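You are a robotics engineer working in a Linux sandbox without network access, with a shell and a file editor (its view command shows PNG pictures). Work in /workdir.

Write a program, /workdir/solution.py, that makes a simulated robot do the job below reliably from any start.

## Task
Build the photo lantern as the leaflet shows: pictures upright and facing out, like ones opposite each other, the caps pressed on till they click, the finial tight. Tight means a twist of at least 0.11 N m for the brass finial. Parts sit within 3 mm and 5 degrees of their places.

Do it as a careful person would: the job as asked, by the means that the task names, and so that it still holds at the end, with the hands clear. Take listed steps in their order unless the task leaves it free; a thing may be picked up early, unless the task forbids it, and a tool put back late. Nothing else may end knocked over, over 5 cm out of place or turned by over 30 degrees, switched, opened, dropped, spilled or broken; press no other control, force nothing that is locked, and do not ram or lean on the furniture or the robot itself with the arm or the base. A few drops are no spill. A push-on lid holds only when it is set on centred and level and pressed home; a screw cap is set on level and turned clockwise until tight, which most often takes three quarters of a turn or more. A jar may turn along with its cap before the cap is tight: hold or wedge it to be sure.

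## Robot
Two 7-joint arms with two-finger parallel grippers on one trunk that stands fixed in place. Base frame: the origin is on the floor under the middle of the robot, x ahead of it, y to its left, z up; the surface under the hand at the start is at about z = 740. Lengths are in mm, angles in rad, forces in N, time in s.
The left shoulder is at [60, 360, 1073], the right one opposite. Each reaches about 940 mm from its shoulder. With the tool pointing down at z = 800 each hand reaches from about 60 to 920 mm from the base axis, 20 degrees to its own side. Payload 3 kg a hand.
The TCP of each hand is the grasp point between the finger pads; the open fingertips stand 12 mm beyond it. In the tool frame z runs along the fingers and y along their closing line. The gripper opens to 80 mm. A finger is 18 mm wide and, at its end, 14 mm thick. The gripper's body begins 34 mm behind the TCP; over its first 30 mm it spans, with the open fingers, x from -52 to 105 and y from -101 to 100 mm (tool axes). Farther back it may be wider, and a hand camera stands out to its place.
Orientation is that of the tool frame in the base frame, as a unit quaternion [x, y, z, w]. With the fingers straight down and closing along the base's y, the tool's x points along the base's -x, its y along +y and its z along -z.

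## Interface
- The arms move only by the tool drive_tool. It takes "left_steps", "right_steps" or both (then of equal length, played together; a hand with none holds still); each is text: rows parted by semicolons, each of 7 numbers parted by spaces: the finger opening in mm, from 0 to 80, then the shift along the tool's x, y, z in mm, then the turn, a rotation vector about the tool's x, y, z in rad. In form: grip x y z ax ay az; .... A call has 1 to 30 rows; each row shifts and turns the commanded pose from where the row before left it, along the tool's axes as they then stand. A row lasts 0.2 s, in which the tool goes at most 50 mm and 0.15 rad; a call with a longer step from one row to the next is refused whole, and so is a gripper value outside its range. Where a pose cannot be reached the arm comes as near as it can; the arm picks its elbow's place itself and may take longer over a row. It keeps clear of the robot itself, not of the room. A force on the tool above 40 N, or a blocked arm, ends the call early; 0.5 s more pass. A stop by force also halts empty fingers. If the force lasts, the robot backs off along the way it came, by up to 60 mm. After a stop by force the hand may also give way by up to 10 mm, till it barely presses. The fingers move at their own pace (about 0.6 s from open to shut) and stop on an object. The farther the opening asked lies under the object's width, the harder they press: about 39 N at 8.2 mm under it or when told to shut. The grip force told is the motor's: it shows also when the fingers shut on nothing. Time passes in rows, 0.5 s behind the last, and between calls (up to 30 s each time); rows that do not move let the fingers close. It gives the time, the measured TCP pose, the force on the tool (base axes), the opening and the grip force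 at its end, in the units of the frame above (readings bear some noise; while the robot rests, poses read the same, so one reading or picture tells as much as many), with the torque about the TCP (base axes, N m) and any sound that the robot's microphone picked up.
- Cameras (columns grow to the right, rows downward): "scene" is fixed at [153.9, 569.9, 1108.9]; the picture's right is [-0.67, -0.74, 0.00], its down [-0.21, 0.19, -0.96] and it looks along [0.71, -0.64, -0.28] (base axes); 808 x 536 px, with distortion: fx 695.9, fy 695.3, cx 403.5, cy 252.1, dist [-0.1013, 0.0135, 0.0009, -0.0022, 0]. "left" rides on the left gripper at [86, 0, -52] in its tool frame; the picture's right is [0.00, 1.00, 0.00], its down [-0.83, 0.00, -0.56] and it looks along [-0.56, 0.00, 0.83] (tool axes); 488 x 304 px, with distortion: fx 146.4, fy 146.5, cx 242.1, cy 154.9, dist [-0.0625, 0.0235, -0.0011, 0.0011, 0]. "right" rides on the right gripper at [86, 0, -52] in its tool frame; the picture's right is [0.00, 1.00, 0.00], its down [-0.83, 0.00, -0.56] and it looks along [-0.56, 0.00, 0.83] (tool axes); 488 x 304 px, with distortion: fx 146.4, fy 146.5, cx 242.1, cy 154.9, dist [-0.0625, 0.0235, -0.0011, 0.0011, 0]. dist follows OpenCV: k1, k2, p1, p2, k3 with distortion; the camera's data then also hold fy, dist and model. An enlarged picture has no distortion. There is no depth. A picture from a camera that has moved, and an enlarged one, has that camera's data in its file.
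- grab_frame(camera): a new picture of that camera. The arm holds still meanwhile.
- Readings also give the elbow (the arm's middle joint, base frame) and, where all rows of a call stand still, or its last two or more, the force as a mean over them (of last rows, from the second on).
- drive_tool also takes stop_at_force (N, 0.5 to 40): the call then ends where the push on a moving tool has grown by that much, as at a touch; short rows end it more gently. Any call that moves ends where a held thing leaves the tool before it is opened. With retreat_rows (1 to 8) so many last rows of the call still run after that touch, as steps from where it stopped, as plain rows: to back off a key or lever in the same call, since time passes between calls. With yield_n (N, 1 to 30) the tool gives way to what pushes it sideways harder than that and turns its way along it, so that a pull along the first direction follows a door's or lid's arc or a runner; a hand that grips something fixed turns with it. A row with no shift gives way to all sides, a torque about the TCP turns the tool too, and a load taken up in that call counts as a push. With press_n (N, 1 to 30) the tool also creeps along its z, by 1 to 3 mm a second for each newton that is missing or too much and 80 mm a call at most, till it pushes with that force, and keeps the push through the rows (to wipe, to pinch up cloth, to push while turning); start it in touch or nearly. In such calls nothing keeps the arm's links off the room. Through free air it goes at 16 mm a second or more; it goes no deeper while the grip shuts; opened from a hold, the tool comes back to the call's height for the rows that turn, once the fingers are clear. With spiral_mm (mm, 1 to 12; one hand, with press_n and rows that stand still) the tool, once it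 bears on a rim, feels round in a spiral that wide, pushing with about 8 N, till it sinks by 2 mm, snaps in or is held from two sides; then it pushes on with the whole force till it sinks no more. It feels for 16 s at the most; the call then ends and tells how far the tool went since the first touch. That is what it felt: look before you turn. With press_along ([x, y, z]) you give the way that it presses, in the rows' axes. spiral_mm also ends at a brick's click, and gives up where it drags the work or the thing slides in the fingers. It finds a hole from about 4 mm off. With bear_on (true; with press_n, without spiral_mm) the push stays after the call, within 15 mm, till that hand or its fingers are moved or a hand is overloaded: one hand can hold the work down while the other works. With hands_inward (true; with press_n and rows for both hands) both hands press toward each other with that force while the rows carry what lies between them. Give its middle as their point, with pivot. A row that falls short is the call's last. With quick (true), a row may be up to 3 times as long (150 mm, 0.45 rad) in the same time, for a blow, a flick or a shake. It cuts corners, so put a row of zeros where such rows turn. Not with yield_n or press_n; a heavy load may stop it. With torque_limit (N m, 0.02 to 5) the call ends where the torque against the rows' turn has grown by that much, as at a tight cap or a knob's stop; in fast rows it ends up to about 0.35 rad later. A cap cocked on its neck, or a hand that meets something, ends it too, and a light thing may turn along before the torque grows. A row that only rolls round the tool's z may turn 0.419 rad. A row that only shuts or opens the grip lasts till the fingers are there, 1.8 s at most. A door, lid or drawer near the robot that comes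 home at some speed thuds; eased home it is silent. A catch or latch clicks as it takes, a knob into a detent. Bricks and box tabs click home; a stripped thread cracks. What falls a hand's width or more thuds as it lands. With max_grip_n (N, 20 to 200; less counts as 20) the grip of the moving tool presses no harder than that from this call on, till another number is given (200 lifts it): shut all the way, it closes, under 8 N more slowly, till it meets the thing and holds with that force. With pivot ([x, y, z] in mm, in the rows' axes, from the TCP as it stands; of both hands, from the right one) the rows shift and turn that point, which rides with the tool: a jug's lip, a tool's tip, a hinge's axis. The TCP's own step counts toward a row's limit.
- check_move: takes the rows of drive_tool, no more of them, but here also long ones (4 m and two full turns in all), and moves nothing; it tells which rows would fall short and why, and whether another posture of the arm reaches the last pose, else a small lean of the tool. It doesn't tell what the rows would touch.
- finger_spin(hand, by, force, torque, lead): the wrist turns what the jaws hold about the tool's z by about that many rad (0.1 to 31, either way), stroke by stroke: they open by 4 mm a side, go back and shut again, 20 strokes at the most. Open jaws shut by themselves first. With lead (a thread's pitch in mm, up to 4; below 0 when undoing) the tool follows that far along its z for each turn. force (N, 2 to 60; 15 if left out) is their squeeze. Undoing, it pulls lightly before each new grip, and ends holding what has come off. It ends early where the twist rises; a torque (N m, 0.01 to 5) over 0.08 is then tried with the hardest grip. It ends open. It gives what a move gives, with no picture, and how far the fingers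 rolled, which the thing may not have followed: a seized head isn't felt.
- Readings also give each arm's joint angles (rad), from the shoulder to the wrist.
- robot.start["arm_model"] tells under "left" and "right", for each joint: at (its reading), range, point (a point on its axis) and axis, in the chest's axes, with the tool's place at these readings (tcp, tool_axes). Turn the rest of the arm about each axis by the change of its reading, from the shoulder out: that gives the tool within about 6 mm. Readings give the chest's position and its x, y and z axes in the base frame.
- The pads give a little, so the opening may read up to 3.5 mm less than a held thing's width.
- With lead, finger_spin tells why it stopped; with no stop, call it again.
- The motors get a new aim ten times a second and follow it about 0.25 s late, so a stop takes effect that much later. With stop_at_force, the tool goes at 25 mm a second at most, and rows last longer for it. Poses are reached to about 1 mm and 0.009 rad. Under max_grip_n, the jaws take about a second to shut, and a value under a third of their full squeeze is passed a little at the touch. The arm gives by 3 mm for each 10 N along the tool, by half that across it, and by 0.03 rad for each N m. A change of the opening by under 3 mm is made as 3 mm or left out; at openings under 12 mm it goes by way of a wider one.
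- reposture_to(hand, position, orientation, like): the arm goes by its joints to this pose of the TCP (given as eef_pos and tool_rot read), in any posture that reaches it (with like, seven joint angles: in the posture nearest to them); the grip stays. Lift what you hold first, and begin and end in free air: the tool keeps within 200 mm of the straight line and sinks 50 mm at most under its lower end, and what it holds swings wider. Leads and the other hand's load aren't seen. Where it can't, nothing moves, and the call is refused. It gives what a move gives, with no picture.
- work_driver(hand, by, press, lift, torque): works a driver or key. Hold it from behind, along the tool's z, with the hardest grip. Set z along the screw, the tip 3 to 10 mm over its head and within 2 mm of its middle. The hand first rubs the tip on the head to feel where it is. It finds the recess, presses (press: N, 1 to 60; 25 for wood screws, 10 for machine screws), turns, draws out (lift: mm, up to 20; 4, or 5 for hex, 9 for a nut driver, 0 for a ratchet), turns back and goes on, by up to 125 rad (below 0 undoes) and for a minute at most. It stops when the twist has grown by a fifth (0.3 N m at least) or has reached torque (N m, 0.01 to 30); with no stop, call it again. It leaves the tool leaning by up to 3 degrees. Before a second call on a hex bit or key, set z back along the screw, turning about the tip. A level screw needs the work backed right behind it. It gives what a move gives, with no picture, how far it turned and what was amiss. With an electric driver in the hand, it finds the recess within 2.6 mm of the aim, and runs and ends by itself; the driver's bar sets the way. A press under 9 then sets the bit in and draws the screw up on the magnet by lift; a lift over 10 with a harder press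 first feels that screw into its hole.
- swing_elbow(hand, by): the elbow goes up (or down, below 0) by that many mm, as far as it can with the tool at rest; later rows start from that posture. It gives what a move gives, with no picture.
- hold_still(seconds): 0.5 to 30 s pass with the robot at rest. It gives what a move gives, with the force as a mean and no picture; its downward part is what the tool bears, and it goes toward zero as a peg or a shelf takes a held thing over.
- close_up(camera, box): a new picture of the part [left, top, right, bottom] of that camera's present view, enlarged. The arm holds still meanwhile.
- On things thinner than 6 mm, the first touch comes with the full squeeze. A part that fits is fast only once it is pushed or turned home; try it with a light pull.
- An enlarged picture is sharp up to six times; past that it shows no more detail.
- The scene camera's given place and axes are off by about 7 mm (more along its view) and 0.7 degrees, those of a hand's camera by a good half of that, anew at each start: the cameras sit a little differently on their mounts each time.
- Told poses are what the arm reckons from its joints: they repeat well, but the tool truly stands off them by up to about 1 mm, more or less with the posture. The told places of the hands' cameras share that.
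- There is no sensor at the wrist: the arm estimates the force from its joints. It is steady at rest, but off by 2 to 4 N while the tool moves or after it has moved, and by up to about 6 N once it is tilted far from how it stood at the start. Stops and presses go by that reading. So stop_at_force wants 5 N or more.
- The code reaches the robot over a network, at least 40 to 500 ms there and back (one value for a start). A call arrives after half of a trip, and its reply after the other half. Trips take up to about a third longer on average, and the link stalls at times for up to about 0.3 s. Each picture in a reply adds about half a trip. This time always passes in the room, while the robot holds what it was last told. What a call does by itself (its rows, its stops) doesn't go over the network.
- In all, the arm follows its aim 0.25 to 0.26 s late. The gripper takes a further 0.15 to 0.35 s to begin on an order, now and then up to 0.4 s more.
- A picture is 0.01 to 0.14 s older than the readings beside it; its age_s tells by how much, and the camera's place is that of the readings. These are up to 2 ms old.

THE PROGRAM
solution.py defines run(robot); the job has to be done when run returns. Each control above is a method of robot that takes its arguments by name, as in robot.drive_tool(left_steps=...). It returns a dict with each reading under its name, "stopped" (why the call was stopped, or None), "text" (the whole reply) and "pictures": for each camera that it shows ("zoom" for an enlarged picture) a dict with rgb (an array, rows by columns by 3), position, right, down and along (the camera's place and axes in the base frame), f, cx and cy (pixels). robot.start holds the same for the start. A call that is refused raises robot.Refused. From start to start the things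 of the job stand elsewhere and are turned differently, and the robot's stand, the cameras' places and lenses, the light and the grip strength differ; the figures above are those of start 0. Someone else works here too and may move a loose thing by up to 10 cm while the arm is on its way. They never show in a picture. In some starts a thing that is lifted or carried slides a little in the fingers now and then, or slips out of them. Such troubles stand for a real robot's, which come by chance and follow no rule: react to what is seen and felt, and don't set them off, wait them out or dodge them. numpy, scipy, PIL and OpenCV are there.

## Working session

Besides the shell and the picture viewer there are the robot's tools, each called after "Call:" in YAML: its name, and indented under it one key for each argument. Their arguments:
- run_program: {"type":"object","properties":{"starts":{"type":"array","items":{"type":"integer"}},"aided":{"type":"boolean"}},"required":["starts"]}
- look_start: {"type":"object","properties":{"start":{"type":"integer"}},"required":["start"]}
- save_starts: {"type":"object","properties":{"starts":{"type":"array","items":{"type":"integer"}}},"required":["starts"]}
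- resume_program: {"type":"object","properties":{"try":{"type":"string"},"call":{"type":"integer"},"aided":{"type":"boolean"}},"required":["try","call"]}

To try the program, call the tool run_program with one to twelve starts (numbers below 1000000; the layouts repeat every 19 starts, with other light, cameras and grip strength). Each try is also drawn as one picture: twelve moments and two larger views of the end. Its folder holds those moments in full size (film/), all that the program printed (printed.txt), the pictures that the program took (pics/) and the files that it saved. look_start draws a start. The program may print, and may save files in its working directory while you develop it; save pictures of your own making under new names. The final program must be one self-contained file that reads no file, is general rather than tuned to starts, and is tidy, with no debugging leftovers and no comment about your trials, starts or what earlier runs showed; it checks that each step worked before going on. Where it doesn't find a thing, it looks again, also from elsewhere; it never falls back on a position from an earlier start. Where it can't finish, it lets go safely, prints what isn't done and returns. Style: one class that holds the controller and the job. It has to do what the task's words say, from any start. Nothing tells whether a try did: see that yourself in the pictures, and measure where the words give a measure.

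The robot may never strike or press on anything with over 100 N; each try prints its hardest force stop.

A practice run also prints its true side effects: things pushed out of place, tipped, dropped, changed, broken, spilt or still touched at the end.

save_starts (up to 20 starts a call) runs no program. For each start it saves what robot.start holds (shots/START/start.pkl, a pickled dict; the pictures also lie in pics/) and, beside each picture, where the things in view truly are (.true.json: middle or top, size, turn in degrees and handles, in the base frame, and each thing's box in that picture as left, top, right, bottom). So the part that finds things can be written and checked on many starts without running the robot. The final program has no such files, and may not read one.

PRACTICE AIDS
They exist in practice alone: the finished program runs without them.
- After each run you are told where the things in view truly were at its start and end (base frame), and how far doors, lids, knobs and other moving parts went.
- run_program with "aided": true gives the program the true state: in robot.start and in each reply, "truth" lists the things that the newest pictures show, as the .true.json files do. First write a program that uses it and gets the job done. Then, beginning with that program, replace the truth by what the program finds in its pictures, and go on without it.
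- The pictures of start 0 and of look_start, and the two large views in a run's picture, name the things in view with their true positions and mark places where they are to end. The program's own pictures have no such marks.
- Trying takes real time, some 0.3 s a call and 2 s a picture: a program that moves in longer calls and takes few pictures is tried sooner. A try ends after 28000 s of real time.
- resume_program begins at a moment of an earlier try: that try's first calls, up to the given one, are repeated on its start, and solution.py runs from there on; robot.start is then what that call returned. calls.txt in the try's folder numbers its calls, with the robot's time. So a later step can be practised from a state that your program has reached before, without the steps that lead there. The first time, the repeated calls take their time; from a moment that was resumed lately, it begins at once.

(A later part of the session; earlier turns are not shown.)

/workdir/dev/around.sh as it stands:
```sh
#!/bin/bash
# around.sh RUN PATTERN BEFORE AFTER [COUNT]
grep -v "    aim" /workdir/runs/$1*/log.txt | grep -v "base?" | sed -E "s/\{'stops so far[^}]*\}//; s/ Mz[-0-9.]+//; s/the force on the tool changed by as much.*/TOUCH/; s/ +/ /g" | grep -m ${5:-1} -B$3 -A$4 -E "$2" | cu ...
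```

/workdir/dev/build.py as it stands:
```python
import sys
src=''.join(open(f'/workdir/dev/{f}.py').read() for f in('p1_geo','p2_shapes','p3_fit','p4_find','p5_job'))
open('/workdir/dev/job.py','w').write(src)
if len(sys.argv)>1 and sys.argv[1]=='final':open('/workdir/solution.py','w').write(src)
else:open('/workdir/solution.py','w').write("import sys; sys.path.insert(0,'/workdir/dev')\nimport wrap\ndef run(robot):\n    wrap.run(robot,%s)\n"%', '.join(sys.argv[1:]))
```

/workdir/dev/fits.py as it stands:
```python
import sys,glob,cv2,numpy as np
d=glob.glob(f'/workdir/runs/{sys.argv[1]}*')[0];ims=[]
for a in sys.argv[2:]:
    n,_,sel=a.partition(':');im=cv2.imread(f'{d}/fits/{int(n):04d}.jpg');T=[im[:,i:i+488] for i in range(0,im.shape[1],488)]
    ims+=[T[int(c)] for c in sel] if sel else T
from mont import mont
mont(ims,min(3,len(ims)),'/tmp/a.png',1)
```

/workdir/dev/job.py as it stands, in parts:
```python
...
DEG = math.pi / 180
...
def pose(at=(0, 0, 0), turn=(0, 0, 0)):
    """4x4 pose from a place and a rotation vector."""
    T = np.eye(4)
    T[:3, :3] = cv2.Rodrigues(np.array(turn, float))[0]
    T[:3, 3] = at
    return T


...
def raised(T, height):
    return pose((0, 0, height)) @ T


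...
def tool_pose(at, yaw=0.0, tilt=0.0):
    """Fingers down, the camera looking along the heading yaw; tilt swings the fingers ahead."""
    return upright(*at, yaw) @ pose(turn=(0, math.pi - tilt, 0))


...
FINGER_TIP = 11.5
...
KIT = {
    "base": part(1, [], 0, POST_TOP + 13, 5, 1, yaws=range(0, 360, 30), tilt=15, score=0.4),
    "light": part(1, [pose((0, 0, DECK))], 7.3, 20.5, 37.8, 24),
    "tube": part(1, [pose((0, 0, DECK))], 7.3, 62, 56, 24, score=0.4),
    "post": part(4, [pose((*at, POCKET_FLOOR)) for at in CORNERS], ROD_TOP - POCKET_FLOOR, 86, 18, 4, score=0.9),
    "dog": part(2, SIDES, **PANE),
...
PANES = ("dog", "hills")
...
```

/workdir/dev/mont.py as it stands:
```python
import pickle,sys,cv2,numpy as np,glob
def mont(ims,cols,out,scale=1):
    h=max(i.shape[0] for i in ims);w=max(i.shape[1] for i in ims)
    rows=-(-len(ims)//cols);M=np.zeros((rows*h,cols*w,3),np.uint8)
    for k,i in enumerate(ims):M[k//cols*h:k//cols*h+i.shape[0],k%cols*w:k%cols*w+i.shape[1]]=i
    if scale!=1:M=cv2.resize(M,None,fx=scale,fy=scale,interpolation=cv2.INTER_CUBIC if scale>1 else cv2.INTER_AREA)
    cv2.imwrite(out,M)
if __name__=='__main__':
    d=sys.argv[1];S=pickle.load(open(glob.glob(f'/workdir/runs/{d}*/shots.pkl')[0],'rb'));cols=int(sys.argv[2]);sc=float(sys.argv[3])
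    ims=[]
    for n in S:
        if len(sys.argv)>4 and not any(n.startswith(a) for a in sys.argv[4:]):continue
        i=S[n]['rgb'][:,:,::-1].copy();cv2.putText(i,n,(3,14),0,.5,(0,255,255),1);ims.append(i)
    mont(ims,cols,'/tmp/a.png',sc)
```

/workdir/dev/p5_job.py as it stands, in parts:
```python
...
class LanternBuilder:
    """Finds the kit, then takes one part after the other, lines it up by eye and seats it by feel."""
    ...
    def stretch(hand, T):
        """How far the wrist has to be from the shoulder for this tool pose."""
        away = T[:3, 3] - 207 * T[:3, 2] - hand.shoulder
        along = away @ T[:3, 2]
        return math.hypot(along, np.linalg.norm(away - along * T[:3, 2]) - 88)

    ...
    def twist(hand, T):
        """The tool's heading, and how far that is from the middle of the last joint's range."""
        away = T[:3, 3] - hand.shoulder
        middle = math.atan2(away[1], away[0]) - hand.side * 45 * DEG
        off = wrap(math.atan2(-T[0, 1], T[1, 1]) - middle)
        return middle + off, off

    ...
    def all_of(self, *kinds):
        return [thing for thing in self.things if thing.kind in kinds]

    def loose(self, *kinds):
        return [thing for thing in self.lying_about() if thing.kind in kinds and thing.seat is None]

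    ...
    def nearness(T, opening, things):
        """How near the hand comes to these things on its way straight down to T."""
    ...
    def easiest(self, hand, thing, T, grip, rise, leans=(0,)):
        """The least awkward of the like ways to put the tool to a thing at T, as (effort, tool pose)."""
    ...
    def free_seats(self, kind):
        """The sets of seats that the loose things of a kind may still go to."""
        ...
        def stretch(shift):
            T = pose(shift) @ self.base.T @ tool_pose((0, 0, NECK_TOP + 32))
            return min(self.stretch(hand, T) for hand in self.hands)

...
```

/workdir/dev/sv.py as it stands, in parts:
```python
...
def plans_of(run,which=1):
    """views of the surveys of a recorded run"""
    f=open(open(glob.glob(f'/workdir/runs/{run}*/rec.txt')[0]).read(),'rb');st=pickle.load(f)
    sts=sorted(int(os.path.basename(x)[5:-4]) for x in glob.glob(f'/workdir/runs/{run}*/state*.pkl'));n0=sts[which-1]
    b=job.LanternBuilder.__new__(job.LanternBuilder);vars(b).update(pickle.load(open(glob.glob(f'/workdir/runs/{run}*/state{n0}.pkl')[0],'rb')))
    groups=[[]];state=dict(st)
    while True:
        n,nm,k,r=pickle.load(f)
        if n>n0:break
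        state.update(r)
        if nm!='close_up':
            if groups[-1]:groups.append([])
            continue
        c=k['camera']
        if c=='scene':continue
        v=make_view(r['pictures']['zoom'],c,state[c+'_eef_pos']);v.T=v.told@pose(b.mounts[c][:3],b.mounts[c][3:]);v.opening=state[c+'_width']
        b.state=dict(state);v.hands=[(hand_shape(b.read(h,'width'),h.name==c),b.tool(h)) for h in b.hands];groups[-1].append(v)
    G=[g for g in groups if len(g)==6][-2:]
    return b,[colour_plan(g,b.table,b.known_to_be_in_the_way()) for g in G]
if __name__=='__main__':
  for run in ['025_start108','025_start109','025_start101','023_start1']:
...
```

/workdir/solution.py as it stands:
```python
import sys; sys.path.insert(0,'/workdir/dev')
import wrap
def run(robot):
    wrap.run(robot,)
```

```bash
cd /workdir/dev; for r in 102 117; do grep -E "STOCK|PLAN|WAY" ../runs/026_start$r/log.txt | tail -14 | cut -c1-420 | awk 'NR<=2 || /PLAN|WAY/ || NR==14'; echo; done; grep -E "STOCK" ../runs/026_start102/log.txt | head -1| cut -c1-500; python3 build.py final
```

```text
STOCK base(756,31,741,-19|0.00) leaflet(946,88,740,4|0.00) frame(675,-264,749,-2|1.75) roof(733,-139,741,31|1.82) tube(626,250,741,-0|1.52) light(636,172,741,0|1.46) dog(751,327,749,10|1.75) dog(858,232,749,10|1.54) hills(771,216,749,10|1.75) hills(837,343,749,8|1.62) post(840,-205,753,-3|2.23) post(843,-149,753,1|2.16) post(834,-317,753,-4|2.15) post(837,-261,753,-6|2.12) finial(590,-149,741,0|0.95) cap(602,57,741,-
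PLAN light left cost 5.6 from [636.1  172.22 740.68] seat [ 0.  0. 24.] tilt 5 spot [ 0.    0.   21.24] yaw -45>-19 stretch 514 670 lean 0 (4.7s)
PLAN tube left cost 3.0 from [625.68 249.92 740.67] seat [ 0.  0. 24.] tilt 0 spot [ 0.  0. 62.] yaw -60>-94 stretch 492 684 lean 0 (0.1s)
PLAN post right cost 11.7 from [ 842.88 -149.01  752.69] seat [45. 45. 20.] tilt -35 spot [ 0.    0.   89.08] yaw 181>161 stretch 632 709 lean 0 (1.0s)
PLAN post right cost 4.8 from [ 840.09 -205.05  752.7 ] seat [ 45. -45.  20.] tilt 15 spot [ 0.    0.   87.94] yaw 87>71 stretch 697 676 lean -0 (0.3s)
PLAN post right cost 4.3 from [ 836.8  -260.71  752.69] seat [-45.  45.  20.] tilt 10 spot [ 0.    0.   87.39] yaw 84>71 stretch 688 690 lean -0 (0.1s)
PLAN post right cost 3.5 from [ 834.28 -316.92  752.66] seat [-45. -45.  20.] tilt 5 spot [ 0.    0.   86.74] yaw -4>71 stretch 671 635 lean -0 (0.0s)
PLAN dog left cost 5.4 from [750.51 326.83 748.65] seat [-45.   0.  24.] tilt 10 spot [ 0.   18.   85.89] yaw -80>-109 stretch 588 634 lean 1 (7.0s)
STOCK base(756,31,740,-19|0.00) leaflet(946,88,740,4|0.00) tube(756,31,765,-94|1.52) light(756,31,764,-19|1.46) dog(714,45,765,-19|1.75) post(784,-27,760,71|2.23) post(814,58,760,161|2.16) post(699,3,760,71|2.15) post(729,88,760,71|2.12) frame(676,-264,749,-2|1.75) roof(734,-139,741,31|1.86) dog(856,232,749,11|1.60) hills(769,216,749,11|1.86) hills(836,342,749,8|1.78) finial(591,-149,741,-0|0.95) cap(602,57,741,-0|0.

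STOCK base(714,22,739,-13|0.00) leaflet(996,62,740,8|0.00) frame(689,-275,747,-26|1.92) roof(738,-119,739,4|1.70) tube(670,235,739,0|1.43) light(671,150,739,0|1.42) dog(767,285,747,21|1.61) dog(889,212,747,24|1.41) hills(849,317,747,21|1.95) hills(807,180,747,22|1.62) post(872,-170,751,-16|2.19) post(907,-64,751,-17|2.15) post(890,-117,751,-15|2.11) post(854,-223,751,3|2.01) finial(664,-100,739,-0|0.93) cap(574,38,73
PLAN light left cost 5.7 from [670.53 150.27 739.14] seat [ 0.  0. 24.] tilt 0 spot [ 0.   0.  20.5] yaw -45>-103 stretch 568 654 lean 0 (8.3s)
PLAN tube left cost 3.1 from [669.98 234.74 739.15] seat [ 0.  0. 24.] tilt 0 spot [ 0.  0. 62.] yaw -30>-88 stretch 539 649 lean 0 (0.1s)
PLAN post right cost 5.8 from [ 872.43 -170.43  751.11] seat [ 45. -45.  20.] tilt 20 spot [ 0.    0.   88.38] yaw -16>77 stretch 692 636 lean -0 (2.2s)
PLAN post right cost 3.7 from [ 854.25 -223.43  751.15] seat [-45.  45.  20.] tilt 10 spot [ 0.    0.   87.39] yaw 3>77 stretch 685 645 lean 0 (0.8s)
PLAN post right cost 7.6 from [ 890.06 -116.97  751.08] seat [-45. -45.  20.] tilt 35 spot [ 0.    0.   89.08] yaw -15>77 stretch 696 542 lean -0 (0.5s)

STOCK base(756,31,741,-19|0.00) leaflet(946,88,740,4|0.00) frame(675,-264,749,-2|1.75) roof(733,-139,741,31|1.82) tube(626,250,741,-0|1.52) light(636,172,741,0|1.46) dog(751,327,749,10|1.75) dog(858,232,749,10|1.54) hills(771,216,749,10|1.75) hills(837,343,749,8|1.62) post(840,-205,753,-3|2.23) post(843,-149,753,1|2.16) post(834,-317,753,-4|2.15) post(837,-261,753,-6|2.12) finial(590,-149,741,0|0.95) cap(602,57,741,-0|0.97) cap(583,-3,741,-0|0.96) cap(642,106,741,-0|0.96) cap(623,-15,741,0|0.96)
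```

Call:
run_program:
  starts: [118]

```text
start 118: the program ran to its end; ended at 1119 s after 800 calls; force stops 0; side effects: none; picture: runs/027_start118/film.png
truly, at the start (base frame, mm): lantern base middle [763.0, 21.0, 804.0], turned -59.0 degrees; battery tea light middle [666.0, 214.0, 760.0], turned -168.0 degrees; diffuser tube middle [658.0, 302.0, 775.0], turned 176.0 degrees; top frame middle [675.0, -298.0, 752.0], turned -82.0 degrees; lantern roof middle [707.0, -161.0, 766.0], turned -87.0 degrees; corner post middle [841.0, -159.0, 798.0], turned -96.0 degrees; dog picture pane middle [778.0, 309.0, 791.0], turned -89.0 degrees; corner post middle [835.0, -215.0, 798.0], turned -96.0 degrees; hills picture pane middle [780.0, 197.0, 791.0], turned -89.0 degrees; corner post middle [829.0, -270.0, 798.0], turned -96.0 degrees; dog picture pane middle [870.0, 198.0, 791.0], turned -89.0 degrees; corner post middle [823.0, -326.0, 798.0], turned -96.0 degrees; hills picture pane middle [868.0, 310.0, 791.0], turned -89.0 degrees; push cap middle [644.0, 92.0, 747.0], turned 162.0 degrees; push cap middle [649.0, -78.0, 747.0], turned -168.0 degrees; push cap middle [635.0, 2.0, 747.0], turned 150.0 degrees
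truly, at the end (base frame, mm): lantern base middle [763.0, 21.0, 804.0], turned -59.0 degrees; battery tea light middle [763.0, 21.0, 784.0], turned 177.0 degrees; diffuser tube middle [764.0, 21.0, 799.0], turned 162.0 degrees; top frame middle [762.0, 21.0, 855.0], turned -59.0 degrees; lantern roof middle [762.0, 20.0, 878.0], turned -58.0 degrees; corner post middle [825.0, 5.0, 805.0], turned -59.0 degrees; dog picture pane middle [801.0, 44.0, 807.0], turned 121.0 degrees; corner post middle [747.0, -41.0, 805.0], turned -149.0 degrees; hills picture pane middle [739.0, 60.0, 807.0], turned -149.0 degrees; corner post middle [701.0, 37.0, 805.0], turned -58.0 degrees; dog picture pane middle [725.0, -2.0, 807.0], turned -59.0 degrees; corner post middle [778.0, 83.0, 805.0], turned 29.0 degrees; hills picture pane middle [786.0, -18.0, 807.0], turned 31.0 degrees; push cap middle [778.0, 83.0, 867.0], turned 179.0 degrees; push cap middle [747.0, -41.0, 867.0], turned 148.0 degrees; push cap middle [824.0, 5.0, 867.0], turned 148.0 degrees
The lantern is built.
```

```bash
cd /workdir/dev; python3 build.py; cat > /tmp/t2.py <<'E'
import sys;sys.path.insert(0,'/workdir/dev')
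from wrap import *
def load(run,which=-1):
    sts=sorted(int(os.path.basename(x)[5:-4]) for x in glob.glob(f'/workdir/runs/{run}*/state*.pkl'));n0=sts[which]
    b=job.LanternBuilder.__new__(job.LanternBuilder);vars(b).update(pickle.load(open(glob.glob(f'/workdir/runs/{run}*/state{n0}.pkl')[0],'rb')));return b
if __name__=='__main__':
  for run,kind in(('026_start102','dog'),('026_start117','post')):
    b=load(run);th=b.loose(kind)[0];seat=b.free_seats(kind)[0][0];goal=b.base.T@seat;kit=KIT[kind];print(run,th.T[:3,3],goal[:3,3],[t.T[:3,3] for t in b.all_of('leaflet')])
    leans=range(-18,19) if kind in PANES else (0,)
    for hand in b.hands:
      for yaw in kit.yaws:
        for spot in kit.spots:
          row=[]
          for tilt in range(-50,51,10):
            dip = FINGER_TIP * (math.cos(tilt * DEG) - 1) + 9 * abs(math.sin(tilt * DEG))
            grip = tool_pose((*spot, kit.height + dip), yaw * DEG, tilt * DEG)
            row.append(f"{min(99,b.easiest(hand,th,th.T,grip,30,leans)[0]):2.0f}/{min(99,b.easiest(hand,th,goal,grip,kit.entry+10)[0]):2.0f}".replace('99','--'))
          print(hand.name[0],yaw,spot,' '.join(row))
E
python3 /tmp/t2.py
```

```text
026_start102 [856.03 231.8  748.67] [798.9   15.87 764.49] [array([946.,  88., 740.])]
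l 90 (0, 0) --/--  9/-- --/-- --/-- --/-- --/-- 16/-- 14/-- --/-- --/-- --/--
l 90 (0, -18) 11/-- --/-- --/-- --/-- --/-- --/-- --/-- 16/-- --/-- --/-- --/--
l 90 (0, 18) --/--  6/--  8/-- --/-- --/-- --/-- 11/-- 12/-- 17/-- --/-- --/--
l -90 (0, 0) --/-- --/-- --/-- 12/--  9/--  6/--  4/--  3/-- --/-- --/-- --/--
l -90 (0, -18) --/-- --/-- --/-- 13/-- 10/--  8/--  5/--  4/-- --/-- --/-- --/--
l -90 (0, 18) --/-- --/-- 15/-- 10/--  7/--  5/--  3/--  2/-- --/-- --/-- --/--
r 90 (0, 0) --/-- --/-- --/-- --/-- --/-- --/-- --/-- --/-- --/-- --/-- --/--
r 90 (0, -18) --/-- --/-- --/-- --/-- --/-- --/-- --/-- --/-- --/-- --/-- --/--
r 90 (0, 18) --/-- --/-- --/-- --/-- --/-- --/-- --/-- --/-- --/-- --/-- --/--
r -90 (0, 0) --/-- --/-- --/-- --/-- --/-- --/-- --/-- --/ 5 --/ 4 --/ 5 --/--
r -90 (0, -18) --/-- --/-- --/-- --/-- --/-- --/-- --/-- --/ 7 --/ 4 --/ 4 --/--
r -90 (0, 18) --/-- --/-- --/-- --/-- --/-- --/-- --/ 6 --/ 3 --/ 3 --/ 4 --/ 5
026_start117 [907.11 -63.78 751.1 ] [767.88  55.78 758.92] [array([996.,  62., 740.])]
l 0 (0, 0) --/ 4 --/ 4 --/ 2 --/ 2 --/ 3 --/ 2 --/ 2 --/ 2 --/ 6 --/-- --/--
r 0 (0, 0) --/-- --/ 4 --/ 2 --/ 2 --/-- --/-- --/-- --/-- --/-- --/-- --/--
```

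```bash
cd /workdir/dev; cat > /tmp/t3.py <<'E'
import sys;sys.path.insert(0,'/tmp')
from t2 import *
def why(b,hand,th,T,grip,rise,leans=(0,)):
    kit=KIT[th.kind];things=[o for o in b.things if o is not th];out=[]
    for lean,k in itertools.product(leans,range(kit.folds)):
        tool=T@pose(turn=(0,0,2*math.pi*k/kit.folds))@grip@pose(turn=(lean*DEG,0,0))
        st=max(b.stretch(hand,raised(tool,h)) for h in(0,rise));tw=b.twist(hand,tool)[1]/DEG
        n=min(((b.nearness(tool,kit.width+kit.spare,[o]),o.kind) for o in things))
        out.append((st,f'{st:.0f},{tw:.0f},{n[0]:.0f}{n[1][:2]}'))
    return min(out)[1]
b=load('026_start102');kind='dog';th=b.loose(kind)[0];goal=b.base.T@b.free_seats(kind)[0][0];kit=KIT[kind]
for yaw in kit.yaws:
  for spot in kit.spots:
    print(yaw,spot,[why(b,b.hands[0],th,goal,tool_pose((*spot, kit.height + FINGER_TIP * (math.cos(tilt * DEG) - 1) + 9 * abs(math.sin(tilt * DEG))), yaw * DEG, tilt * DEG),kit.entry+10) for tilt in range(-50,51,10)])
b=load('026_start117');kind='post';th=b.loose(kind)[0];kit=KIT[kind];spot=(0,0);yaw=0
for h in b.hands:print([why(b,h,th,th.T,tool_pose((*spot, kit.height + FINGER_TIP * (math.cos(tilt * DEG) - 1) + 9 * abs(math.sin(tilt * DEG))), yaw * DEG, tilt * DEG),30) for tilt in range(0,66,5)])
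E
python3 /tmp/t3.py
```

```text
90 (0, 0) ['764,-39,-6ba', '754,-39,2ba', '747,-39,3tu', '741,-39,2tu', '736,-39,3tu', '732,-39,2tu', '728,-39,3tu', '726,-39,2tu', '725,-39,3tu', '727,-39,2ba', '731,-39,-6ba']
90 (0, -18) ['759,-40,-6ba', '750,-40,-2ba', '743,-40,3tu', '738,-40,3tu', '734,-40,2tu', '730,-40,2tu', '727,-40,4tu', '726,-40,5tu', '726,-40,4tu', '728,-40,3ba', '733,-40,1ba']
90 (0, 18) ['770,-38,1ba', '759,-38,3ba', '752,-38,4tu', '745,-38,5tu', '739,-38,4tu', '734,-38,2tu', '730,-38,3tu', '727,-38,3tu', '725,-38,3tu', '726,-38,4tu', '729,-38,-0ba']
-90 (0, 0) ['731,141,-6ba', '727,141,2ba', '725,141,3tu', '726,141,2tu', '728,141,3tu', '732,141,2tu', '736,141,3tu', '741,141,2tu', '747,141,3tu', '754,141,2ba', '764,141,-6ba']
-90 (0, -18) ['733,140,1ba', '728,140,3ba', '726,140,4tu', '726,140,5tu', '727,140,4tu', '730,140,2tu', '734,140,2tu', '738,140,3tu', '743,140,3tu', '750,140,4tu', '759,140,-0ba']
-90 (0, 18) ['729,142,-6ba', '726,142,-2ba', '725,142,3tu', '727,142,3tu', '730,142,3tu', '734,142,2tu', '739,142,4tu', '745,142,5tu', '752,142,4tu', '759,142,3ba', '770,142,1ba']
['860,-124,87le', '843,56,infba', '827,56,42po', '812,56,37po', '798,56,33po', '786,56,26ba', '775,56,20po', '766,56,16po', '759,56,16po', '754,56,18po', '752,56,22po', '751,56,22ba', '751,56,8ba', '754,56,-6ba']
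['810,-80,infba', '796,-80,infba', '782,-80,42po', '770,-80,37po', '758,-80,33po', '748,-80,26ba', '739,-80,20po', '731,-80,16po', '724,-80,16po', '719,-80,18po', '715,-80,22po', '712,-80,22ba', '709,-80,8ba', '708,-80,-6ba']
```

```bash
cd /workdir/dev; grep WAY ../runs/02[56]*/log.txt | cut -c1-120; grep -E "PLAN (dog|hills)" ../runs/026*/log.txt | awk '{print $1,$2,$3,$5,"tilt",$(NF-15),$(NF-6),$(NF-4),$(NF-3),"lean",$(NF-1)}' | sed 's/..\/runs\/026_start//; s/\/log.txt:PLAN//' | awk '{print $1,$2,$4,$7,$8,$9,$11}' | column -c 200; W=220 ./around.sh 026_start15 "REPORT" 6 1;  W=220 ./around.sh 026_start110 "REPORT" 6 1
```

```text
../runs/025_start106/log.txt:WAY [-22.52  13.     0.  ] 715.0653950606932
../runs/025_start110/log.txt:WAY [-42.   0.   0.] 759.0102358727846
../runs/025_start111/log.txt:WAY [-25.11   6.73   0.  ] 717.3026084249902
../runs/026_start104/log.txt:WAY [-15.59   9.     0.  ] 707.8850755215501
../runs/026_start110/log.txt:WAY [-40.57  10.87   0.  ] 761.3551752658177
../runs/026_start111/log.txt:WAY [-25.98  15.     0.  ] 718.4936740252257
../runs/026_start116/log.txt:WAY [-22.52  13.     0.  ] 714.8153537574484
../runs/026_start15/log.txt:WAY [-40.57  10.87   0.  ] 759.7360677272002
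 fit99 measure<line_up 0.71 r0.86/165 r0.86/100 r0.85/159 s0.57/310 s0.25/88 r0.71/24 r0.88/17 r0.69/26 s0.83/76 s1.00/30 base=[ 0.65 1.1 0.19 -0.02 -0.1 -0.06] part=[ 0.17 -0.17 -0.13 -5.26 -5.23 2.15] scene=[-1.27 -1.6
 fit100 measure<line_up 0.71 r0.84/164 r0.86/100 r0.84/159 s0.57/312 s0.24/90 r0.73/26 r0.88/17 r0.68/28 s0.88/82 s1.00/30 base=[ 0.62 1.1 0.26 0.02 -0.03 0.14] part=[ 0.17 -0.19 -0.15 -5.64 -5.33 2.26] scene=[-1.51 -1.3
 off<line_up 1.44 39.47 9.1
#533 t619.0 r line_up n1 {'stop_at_force': 9} p[721.7,-0.3,880.4] F[-0.2,1.1,-1.2] w24.5/24.1 q1.25,-1.09 
#534 t619.9 r line_up n1 p[721.7,-0.3,880.7] F[-0.3,1.1,-1.0] w24.5/24.4 q1.25,-1.09 
 fit101 measure<line_up 0.65 r0.82/164 r0.80/123 r0.83/161 s0.62/317 s0.45/157 r0.25/8 r0.20/15 r0.22/9 s0.66/58 s0.17/30 base=[ 1.14 0.87 0.07 -0.32 0.45 3.14] part=[-0.02 -0.01 0.01 0.49 1.48 0.22] scene=[-1.49 -1.17 0
REPORT Setback: the base is not where it was. | call 539
#540 t624.0 r back_off<back_off n6 p[721.8,0.3,898.9] F[0.7,0.9,-0.8] w24.5/23.6 q1.25,-1.09 
#336 t352.3 l take n6 p[768.7,253.7,854.9] F[0.8,-0.4,0.0] w1.4/27.3 q1.45,1.89 
#337 t358.9 l travel<line_up n30 p[796.4,98.6,973.0] F[0.5,0.1,-0.5] w1.4/27.2 q1.45,-0.03 
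#338 t362.4 l travel<line_up n15 p[808.9,23.2,972.6] F[1.0,-0.5,-0.5] w1.4/26.9 q0.82,-1.02 
#339 t363.9 l raise_elbow<travel<line_up n1 {'by': 100} p[804.2,17.2,959.0] F[0.9,-0.3,-5.7] w1.4/26.9 q0.82,-1.15 {'left hand out of reach, approached as far as the arm can': 'row 1'}
 TEXT left hand out of reach, approached as far as the arm can: row 1
 fit67 measure<line_up 0.26 l0.49/55 l0.50/36 l0.48/66 s0.03/232 s0.15/52 r0.07/89 r0.04/26 l0.73/11 l0.00/36 l0.35/34 s0.96/27 s0.97/36 r0.32/31 r0.33/24 base=[ 0.9 2.62 -0.01 0.07 -0.13 0.82] part=[-0.35 0.32 -0.02 -7.
REPORT Setback: the base is not where it was. | call 346
#347 t366.9 l back_off<back_off n5 p[809.3,23.4,987.1] F[0.7,0.4,-0.9] w1.4/27.3 q0.79,-1.17 bash: column: command not found
```

```bash
cd /workdir/dev; W=260 ./around.sh 026_start113 "REPORT" 22 14;  W=220 ./around.sh 026_start114 "REPORT" 7 1; W=220 ./around.sh 026_start111 "cap is not" 7 1
```

```text
#761 t789.5 r lower n1 {'stop_at_force': 7} p[731.6,38.3,922.0] F[1.5,0.5,0.1] w24.3/20.1 q0.99,-0.81 
#762 t791.7 r lower n9 {'stop_at_force': 7} p[731.9,38.3,916.8] F[0.1,0.7,0.9] w24.3/20.3 q0.99,-0.81 stopped in row 8 (right hand): TOUCH
 off<lower 0.10 6.15 5.4
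#763 t792.4 r lower n1 p[731.9,38.3,916.8] F[-0.1,0.7,0.8] w24.3/20.2 q0.99,-0.81 
 fit136 measure<lower 0.89 r0.93/118 r0.93/28 s0.87/78 s0.00/0 r0.00/0 r1.00/17 r0.92/38 r0.77/35 r0.94/89 r0.95/73 s0.00/0 s0.87/78 s0.86/133 s0.97/33 s0.83/144 base=[-0.04 -0.01 -0.15 -0.08 0.1 0.27] part=[ 0.11 0.01 -0. -0.17 1.01 -0. ] scene=[-0.54 -0.61 -
 off<lower 0.07 6.29 5.9
#768 t855.0 r screw_on<finish n1 {'by': 20,'lead': 1.0,'force': 18,'torque': 0.17} p[730.7,37.9,913.9] F[-0.4,-0.4,1.3] w38.4/0.1 q1.01,1.89 {'fingers rolled': 18.5, 'strokes': 7}
 TEXT fingers rolled: 18.5 | strokes: 7
#769 t914.6 r screw_on<finish n1 {'by': 20,'lead': 1.0,'force': 18,'torque': 0.17} p[730.1,36.7,911.3] F[-0.5,0.1,0.2] w38.4/0.0 q1.04,1.73 {'fingers rolled': 15.533, 'strokes': 6}
 TEXT fingers rolled: 15.533 | strokes: 6
#770 t947.7 r screw_on<finish n1 {'by': 20,'lead': 1.0,'force': 18,'torque': 0.17} p[730.7,36.7,910.6] F[-0.7,-0.2,1.0] w37.8/0.0 q1.02,-1.45 the twist at the wrist rose to the torque asked for {'fingers rolled': 3.665, 'strokes': 4}
 TEXT fingers rolled: 3.665 | strokes: 4 | stopped: the twist at the wrist rose to the torque asked for
#771 t963.1 r screw_on<finish n1 {'by': 1.0,'lead': 1.0,'force': 39,'torque': 0.25} p[731.4,37.0,910.6] F[-0.5,0.1,0.5] w37.9/0.0 q1.03,-0.90 {'fingers rolled': 0.995, 'strokes': 2}
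 TEXT fingers rolled: 0.995 | strokes: 2
#772 t974.8 r screw_on<finish n1 {'by': 20,'lead': 1.0,'force': 18,'torque': 0.17} p[731.2,37.2,910.6] F[0.0,-0.7,0.1] w37.4/0.0 q1.03,-0.75 the twist at the wrist rose to the torque asked for {'fingers rolled': 0.157, 'strokes': 2}
 TEXT fingers rolled: 0.157 | strokes: 2 | stopped: the twist at the wrist rose to the torque asked for
#773 t990.5 r screw_on<finish n1 {'by': 1.0,'lead': 1.0,'force': 39,'torque': 0.25} p[730.9,37.5,910.8] F[-0.5,0.0,0.7] w38.4/0.1 q1.03,0.35 {'fingers rolled': 0.995, 'strokes': 2}
 TEXT fingers rolled: 0.995 | strokes: 2
#774 t991.9 r set_grip<let_go<finish n2 p[730.9,37.5,910.8] F[-0.6,0.0,1.0] w34.4/0.1 q1.03,0.35 
#775 t993.4 r let_go<finish n5 p[731.1,37.1,940.8] F[0.0,-0.8,-0.2] w34.4/0.0 q1.00,0.35 
 fit137 measure<confirm 0.86 r0.81/130 r0.74/39 s0.84/88 s1.00/11 r0.00/0 r1.00/52 r0.96/72 r0.49/37 r0.88/111 r0.93/76 s0.00/0 s0.80/93 s0.91/143 s0.76/33 s0.84/144 base=[-0.28 -0.64 0.04 -0.15 0.21 -6.76] part=[-0.63 0.11 0.47 1.4 1.05 -0.05] scene=[-0.52 -0
 off<confirm 0.15 0.33 1.6
REPORT Setback: the finial is not fast. | call 779
#780 t995.9 l set_grip<back_off<back_off n2 p[472.7,330.5,1241.0] F[0.9,-0.5,1.0] w8.0/0.0 q2.09,0.12 
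#781 t997.5 r back_off<back_off n5 p[730.9,37.1,953.7] F[0.2,0.8,0.0] w34.4/0.1 q0.99,0.35 
#782 t998.6 r back_off<back_off n3 p[730.9,37.0,953.6] F[0.0,0.9,0.2] w34.4/0.0 q0.99,0.35 
#783 t1001.8 r travel<park<survey n13 p[599.5,-320.0,1139.3] F[0.7,0.7,0.6] w34.4/0.0 q1.96,0.08 
#784 t1004.2 l travel<survey<find_base n9 p[619.5,189.5,1029.6] F[0.3,-2.4,0.8] w80.0/0.1 q2.16,0.38 
#791 t1007.2 l travel<park<survey n9 p[469.7,330.3,1240.0] F[1.6,-2.0,0.2] w80.0/0.0 q2.10,0.11 
#792 t1009.1 r travel<survey<find_base n7 p[619.6,-189.3,1029.5] F[-0.7,0.7,0.9] w79.8/0.1 q2.16,0.38 
STOCK base(731,38,740,4|0.00) leaflet(968,-6,740,4|0.00) frame(731,38,851,-177|1.62) roof(731,39,852,2|1.61) tube(731,38,764,-71|1.42) light(731,38,764,-86|1.17) dog(776,41,764,-176|1.52) dog(686,36,764,4|1.33) hills(728,83,764,-86|1.70) hills(734,-7,764,94|1.
==== finial call 798 real 1834 cpu 184
#799 t1014.0 r travel<park<revisit n7 p[599.9,-319.8,1139.8] F[-1.8,0.7,0.0] w79.8/0.0 q1.96,0.08 
#800 t1017.3 l travel<revisit n14 p[731.3,38.5,954.0] F[0.5,-0.4,0.5] w60.0/0.0 q1.27,-0.75 
 fit138 measure<confirm 0.87 l0.89/123 l0.80/45 s0.85/108 s1.00/13 l0.00/0 l0.59/66 l1.00/94 l0.56/36 l0.88/105 l1.00/89 s0.00/0 s0.81/91 s0.96/143 s1.00/34 s0.78/144 base=[ 0.05 -0.14 -0.1 0.25 -0.29 -4.72] part=[-0.5 -0.1 0.01 1.7 -0.43 -0.02] scene=[-0.39 -
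 off<confirm 0.06 0.24 1.4
#805 t1019.9 l travel<reach_for<revisit n3 p[731.2,38.5,953.8] F[0.5,-0.4,0.4] w38.1/0.1 q1.27,-0.75 
==== cap call 576 real 979 cpu 103
PLAN cap right cost 6.7 from [640.46 -39.9 739.83] seat [ 45. -45. 120.] tilt 15 spot [ 0. 0. 16.44] yaw 75>26 stretch 556 674 lean -0 (30.0s)
#577 t676.2 l travel<park<reach_for n16 p[472.2,329.6,1243.2] F[0.7,0.6,-1.6] w0.0/19.2 q2.08,0.15 
#578 t679.5 r travel<reach_for<grasp n13 p[639.9,-39.7,906.5] F[-0.4,-0.6,-2.2] w28.4/0.1 q1.92,-1.03 
 fit103 locate<follow 1.00 r1.00/64 thing=[ 0.46 0.24 0.02 0. -0. 0. ]
#580 t681.9 r reach_for<grasp<take n7 p[640.0,-39.8,777.0] F[-0.9,-0.8,-2.0] w28.4/0.0 q1.87,-1.10 
 fit104 locate<follow 0.36 r1.00/64 r0.00/114 thing=[-0. -0.01 0.03 0. -0. -0. ]
REPORT Setback: the cap is not where it was. | call 581
#582 t683.8 l set_grip<back_off<back_off n2 p[472.4,328.9,1243.5] F[0.3,0.2,0.7] w8.1/0.0 q2.08,0.15 
==== cap call 725 real 1409 cpu 144
PLAN cap left cost 5.5 from [642.24 89.07 740.49] seat [-45. 45. 120.] tilt 5 spot [ 0. 0. 15.24] yaw -75>-49 stretch 555 624 lean -0 (7.5s)
#726 t1095.4 r travel<park<reach_for n16 p[600.1,-319.5,1141.1] F[-0.8,-3.0,0.0] w0.0/26.2 q1.96,0.07 
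#727 t1098.9 l travel<reach_for<grasp n13 p[642.2,89.8,905.1] F[-1.3,1.5,-0.1] w29.0/0.2 q1.90,-0.93 
 fit121 locate<follow 0.93 l0.93/61 thing=[ 0.54 -0.01 0. -0. -0. -0. ]
#729 t1101.9 l reach_for<grasp<take n7 p[642.5,89.9,777.8] F[-2.8,1.4,-0.2] w29.0/0.0 q1.87,-0.94 
 fit122 locate<follow 0.34 l0.93/61 l0.00/108 thing=[ 0. 0. 0. -0. -0. -0.]
REPORT Setback: the cap is not where it was. | call 730
#731 t1104.9 l back_off<back_off n7 p[642.2,89.1,797.6] F[-1.1,0.5,0.2] w29.0/0.1 q1.89,-0.93 
```

```bash
cd /workdir/dev; python3 fits.py 026_start114 104; cp /tmp/a.png /tmp/a1.png; python3 fits.py 026_start110 67; cp /tmp/a.png /tmp/a2.png; python3 fits.py 026_start15 101;  cp /tmp/a.png /tmp/a3.png; python3 -c "
import cv2,numpy as np
I=[cv2.imread(f'/tmp/a{i}.png') for i in (1,2,3)];W=max(i.shape[1] for i in I)
cv2.imwrite('/tmp/a.png',np.vstack([cv2.copyMakeBorder(i,0,4,0,W-i.shape[1],0) for i in I]))"; W=200 ./around.sh 026_start110 "REPORT" 0 8 | tail -7
```

```text
#348 t368.1 l back_off<back_off n3 p[803.8,16.6,974.0] F[0.5,0.7,0.8] w1.4/26.6 q0.79,-1.18 
#349 t371.8 l travel<park<survey n15 p[471.2,330.5,1240.6] F[0.4,-0.9,1.0] w1.4/26.9 q2.10,0.07 
#350 t374.5 r travel<survey<find_base n11 p[620.8,39.8,1030.2] F[0.8,1.8,2.4] w79.9/0.0 q1.71,0.74 
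#357 t377.3 r travel<survey<find_base n8 p[620.4,-190.4,1030.6] F[-0.1,2.7,3.2] w79.9/0.1 q2.15,0.36 
STOCK base(765,1,739,4|0.00) leaflet(970,8,740,-4|0.00) tube(765,1,764,4|1.46) light(765,1,763,4|1.32) post(813,-41,759,-176|2.16) post(717,43,759,94|2.15) post(723,-47,759,94|2.14) post(807,49,759,-1
==== dog call 363 real 558 cpu 76
#364 t385.4 r travel<park n7 p[600.2,-320.4,1139.4] F[0.0,0.9,0.8] w79.9/0.1 q1.96,0.08 
```

View /tmp/a.png

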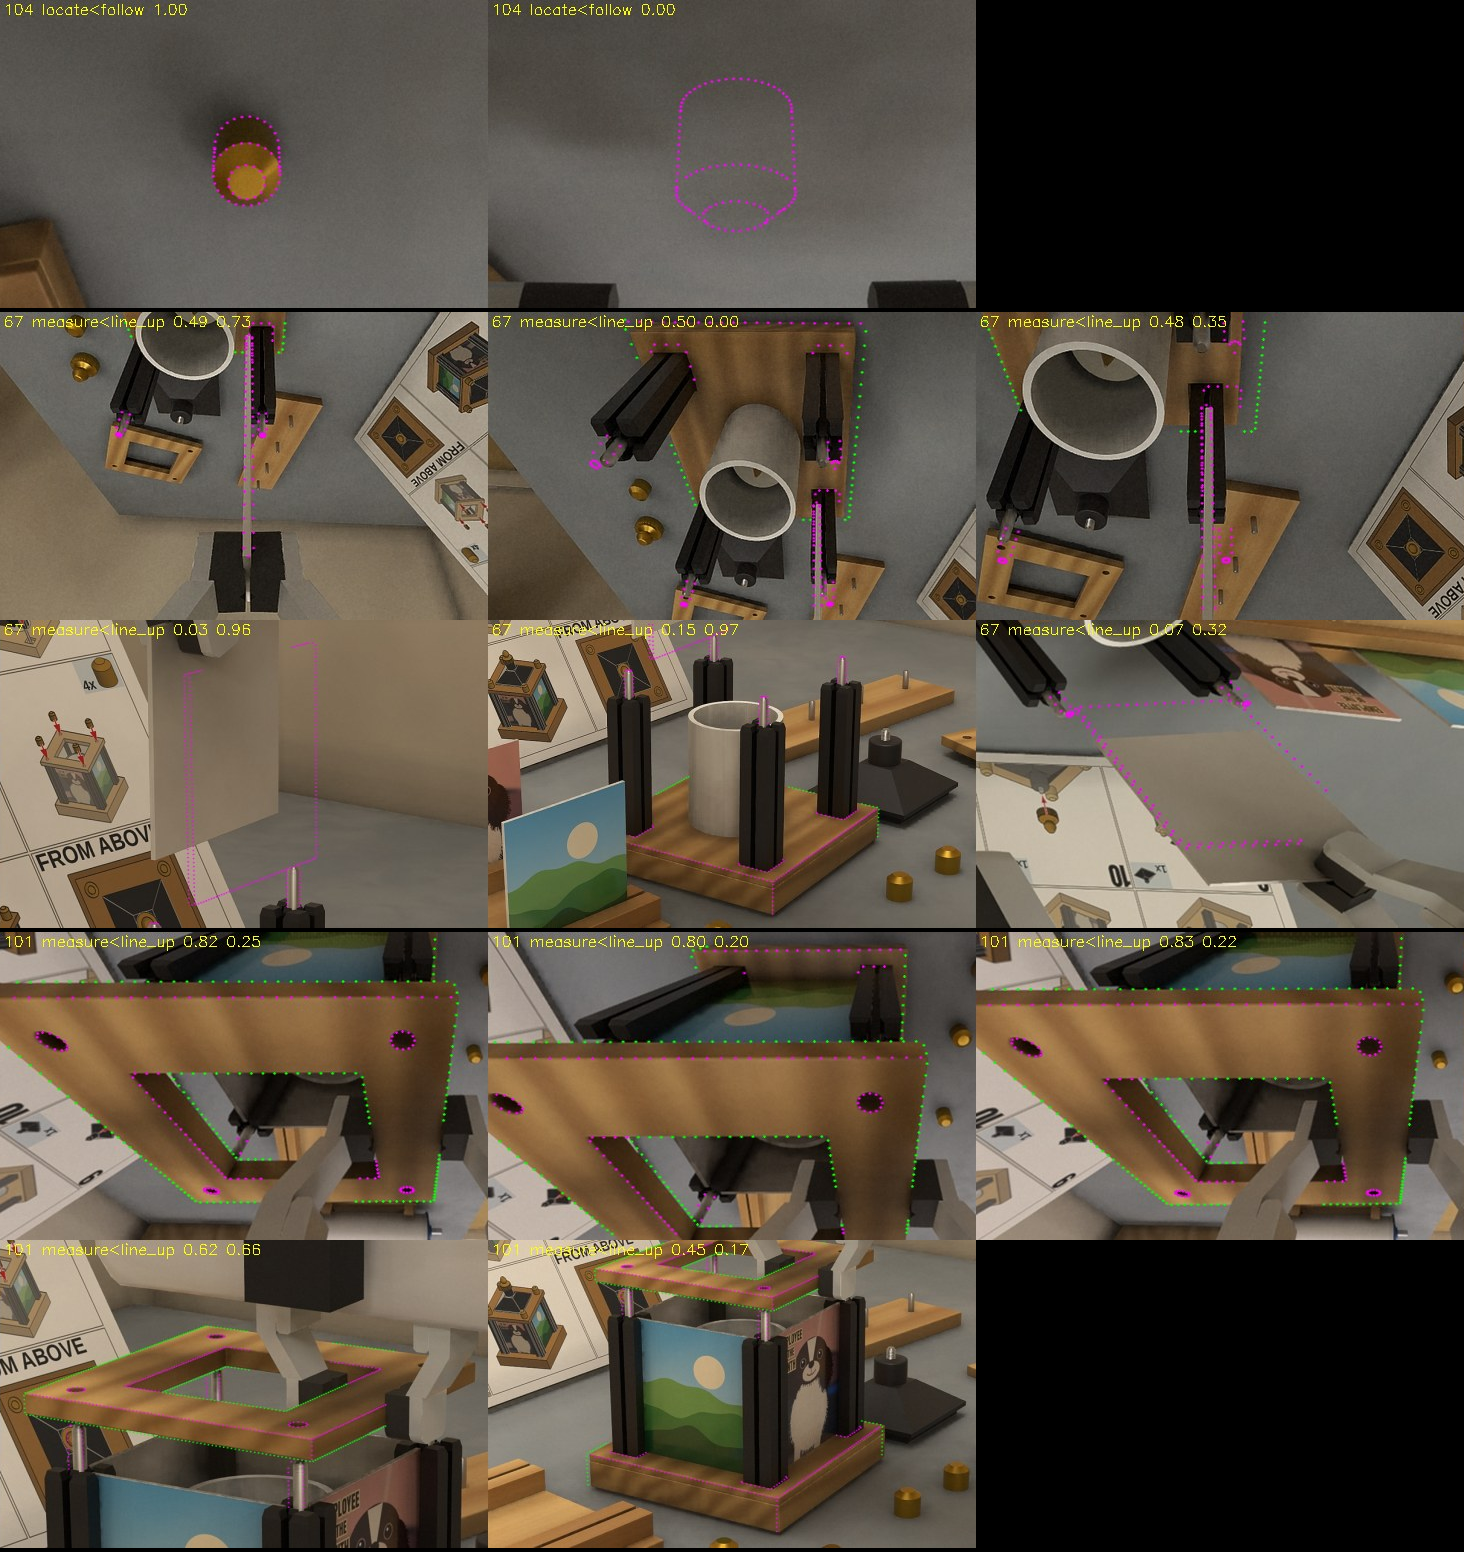

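```bash
cd /workdir/dev; W=200 ./around.sh 026_start1/ "slipped" 4 0 3; echo; W=200 ./around.sh 026_start111 "slipped" 3 0 3; grep -E "STOCK" ../runs/026_start1/log.txt | tail -1 | grep -o "roof([^)]*)"; grep -E "STOCK" ../runs/026_start111/log.txt | tail -1 | grep -o "roof([^)]*)"; ls ../runs/026_start1/film
```

```text
#206 t296.3 r set_grip<grasp<take n2 p[870.3,-181.7,841.5] F[-0.2,-1.0,0.5] w17.6/33.7 q1.08,0.54 
#207 t298.4 r take n6 p[871.2,-182.3,861.2] F[-0.5,-1.5,-0.5] w0.0/26.2 q1.09,0.54 stopped in row 6 (right hand): the held thing left the tool; the commanded pose is now the 
 TEXT stopped in row 6 (right hand): the held thing left the tool; the commanded pose is now the measured one
REPORT Setback: the post has slipped out. | call 207
--
#842 t1271.7 r take n7 p[753.2,-136.3,804.5] F[-0.1,-1.9,-0.8] w21.0/34.0 q1.47,-0.70 
#843 t1273.7 r travel<line_up n9 p[754.3,-107.5,937.5] F[-0.1,-1.0,1.0] w0.0/26.2 q1.41,-0.66 stopped in row 4 (right hand): the held thing left the tool; the commanded pose is now the {'heard': 'thud
 TEXT heard: thud | stopped in row 4 (right hand): the held thing left the tool; the commanded pose is now the measured one
REPORT Setback: the roof has slipped out. | call 843
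roof(693,-106,740,0|1.09)
roof(754,-104,740,-5|1.36)
00_0s.png
01_39s.png
02_75s.png
03_114s.png
04_165s.png
05_234s.png
06_294s.png
07_413s.png
08_589s.png
09_728s.png
10_852s.png
11_956s.pnggrep: /workdir/runs/026_start1/*/log.txt: No such file or directory
```

```bash
cd /workdir/dev; sed -i 's#/workdir/runs/$1\*/log.txt#$(ls -d /workdir/runs/$1* | head -1)/log.txt#' around.sh; W=200 ./around.sh 026_start1 "slipped" 4 0 3;  W=200 ./around.sh 025_start101 "slipped" 3 0 6;  W=200 ./around.sh 025_start112 "slipped" 3 0 6; python3 -c "
import cv2
from mont import mont
I=[cv2.imread(f) for f in ('../runs/026_start1/film/11_956s.png',)];print(I[0].shape)"; ls ../runs/026_start1/pics | tail -14
```

```text
#712 t810.8 r set_grip<grasp<take n2 p[724.0,-102.5,783.9] F[-0.7,0.2,2.0] w21.0/25.2 q1.48,-0.87 
#713 t812.6 r take n6 p[723.4,-102.6,803.0] F[0.0,-0.3,-0.7] w21.0/24.2 q1.50,-0.87 
#714 t814.6 r travel<line_up n9 p[720.9,-33.5,937.1] F[-0.1,-0.6,1.3] w0.0/19.9 q1.33,-0.81 stopped in row 6 (right hand): the held thing left the tool; the commanded pose is now the {'heard': 'thud'}
 TEXT heard: thud | stopped in row 6 (right hand): the held thing left the tool; the commanded pose is now the measured one
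REPORT Setback: the roof has slipped out. | call 714
#84 t120.3 l take n7 p[680.4,174.9,781.6] F[-1.2,0.8,-0.1] w36.1/23.4 q1.84,1.21 
#85 t122.5 l travel<line_up n30 p[683.2,160.3,906.3] F[0.0,1.7,0.9] w0.0/16.7 q1.85,0.94 stopped in row 7 (left hand): the held thing left the tool; the commanded pose is now the {'heard': 'thud'}
 TEXT heard: thud | stopped in row 7 (left hand): the held thing left the tool; the commanded pose is now the measured one
REPORT Setback: the light has slipped out. | call 85
--
#164 t244.6 l set_grip<grasp<take n2 p[671.0,266.3,802.9] F[-0.6,1.5,-0.6] w55.9/23.2 q1.94,-0.26 
#165 t246.8 l take n7 p[671.0,266.5,822.7] F[0.0,1.5,-0.4] w46.0/0.1 q1.95,-0.25 stopped in row 7 (left hand): the held thing left the tool; the commanded pose is now the 
 TEXT stopped in row 7 (left hand): the held thing left the tool; the commanded pose is now the measured one
REPORT Setback: the tube has slipped out. | call 165
--
#244 t361.2 r set_grip<grasp<take n2 p[826.9,-78.5,841.2] F[0.3,-1.3,0.5] w17.9/23.2 q1.21,-2.63 
#245 t363.0 r take n6 p[826.8,-78.6,860.8] F[0.3,-0.2,-1.1] w0.0/18.0 q1.22,-2.63 stopped in row 6 (right hand): the held thing left the tool; the commanded pose is now the 
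 TEXT stopped in row 6 (right hand): the held thing left the tool; the commanded pose is now the measured one
REPORT Setback: the post has slipped out. | call 245
--
REPORT Setback: the base is not where it was. | call 601
#602 t880.4 r travel<park<survey n13 p[642.9,-73.8,975.4] F[-1.5,-0.5,0.3] w0.0/18.4 q1.77,-0.54 stopped in row 4 (right hand): the held thing left the tool; the commanded pose is now the 
 TEXT stopped in row 4 (right hand): the held thing left the tool; the commanded pose is now the measured one
REPORT Setback: the frame has slipped out. | call 602
#226 t231.6 r take n6 p[844.8,-338.4,858.9] F[0.4,0.9,-2.2] w17.7/35.8 q1.14,-0.14 
#227 t233.0 r travel<line_up n17 p[843.4,-333.5,972.6] F[-0.1,0.8,0.3] w0.0/27.9 q1.08,-0.12 stopped in row 4 (right hand): the held thing left the tool; the commanded pose is now the 
 TEXT stopped in row 4 (right hand): the held thing left the tool; the commanded pose is now the measured one
REPORT Setback: the post has slipped out. | call 227
(400, 640, 3)
874_zoom.json
874_zoom.png
875_zoom.json
875_zoom.png
876_zoom.json
876_zoom.png
877_zoom.json
877_zoom.png
878_zoom.json
878_zoom.png
879_zoom.json
879_zoom.png
882_zoom.json
882_zoom.png
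```

```bash
cd /workdir/dev; N=$(ls ../runs/026_start1/fits | tail -1 | sed 's/.jpg//'); python3 fits.py 026_start1 $((10#$N)); python3 -c "
import cv2,numpy as np
from mont import mont
I=[cv2.imread('/tmp/a.png')[:308,:488]]+[cv2.resize(cv2.imread(f),(488,308)) for f in ('../runs/026_start1/film/11_956s.png','../runs/025_start112/film/'+sorted(__import__('os').listdir('../runs/025_start112/film'))[-1])];mont(I,3,'/tmp/a.png',1)"
```

```text
(no output)
```

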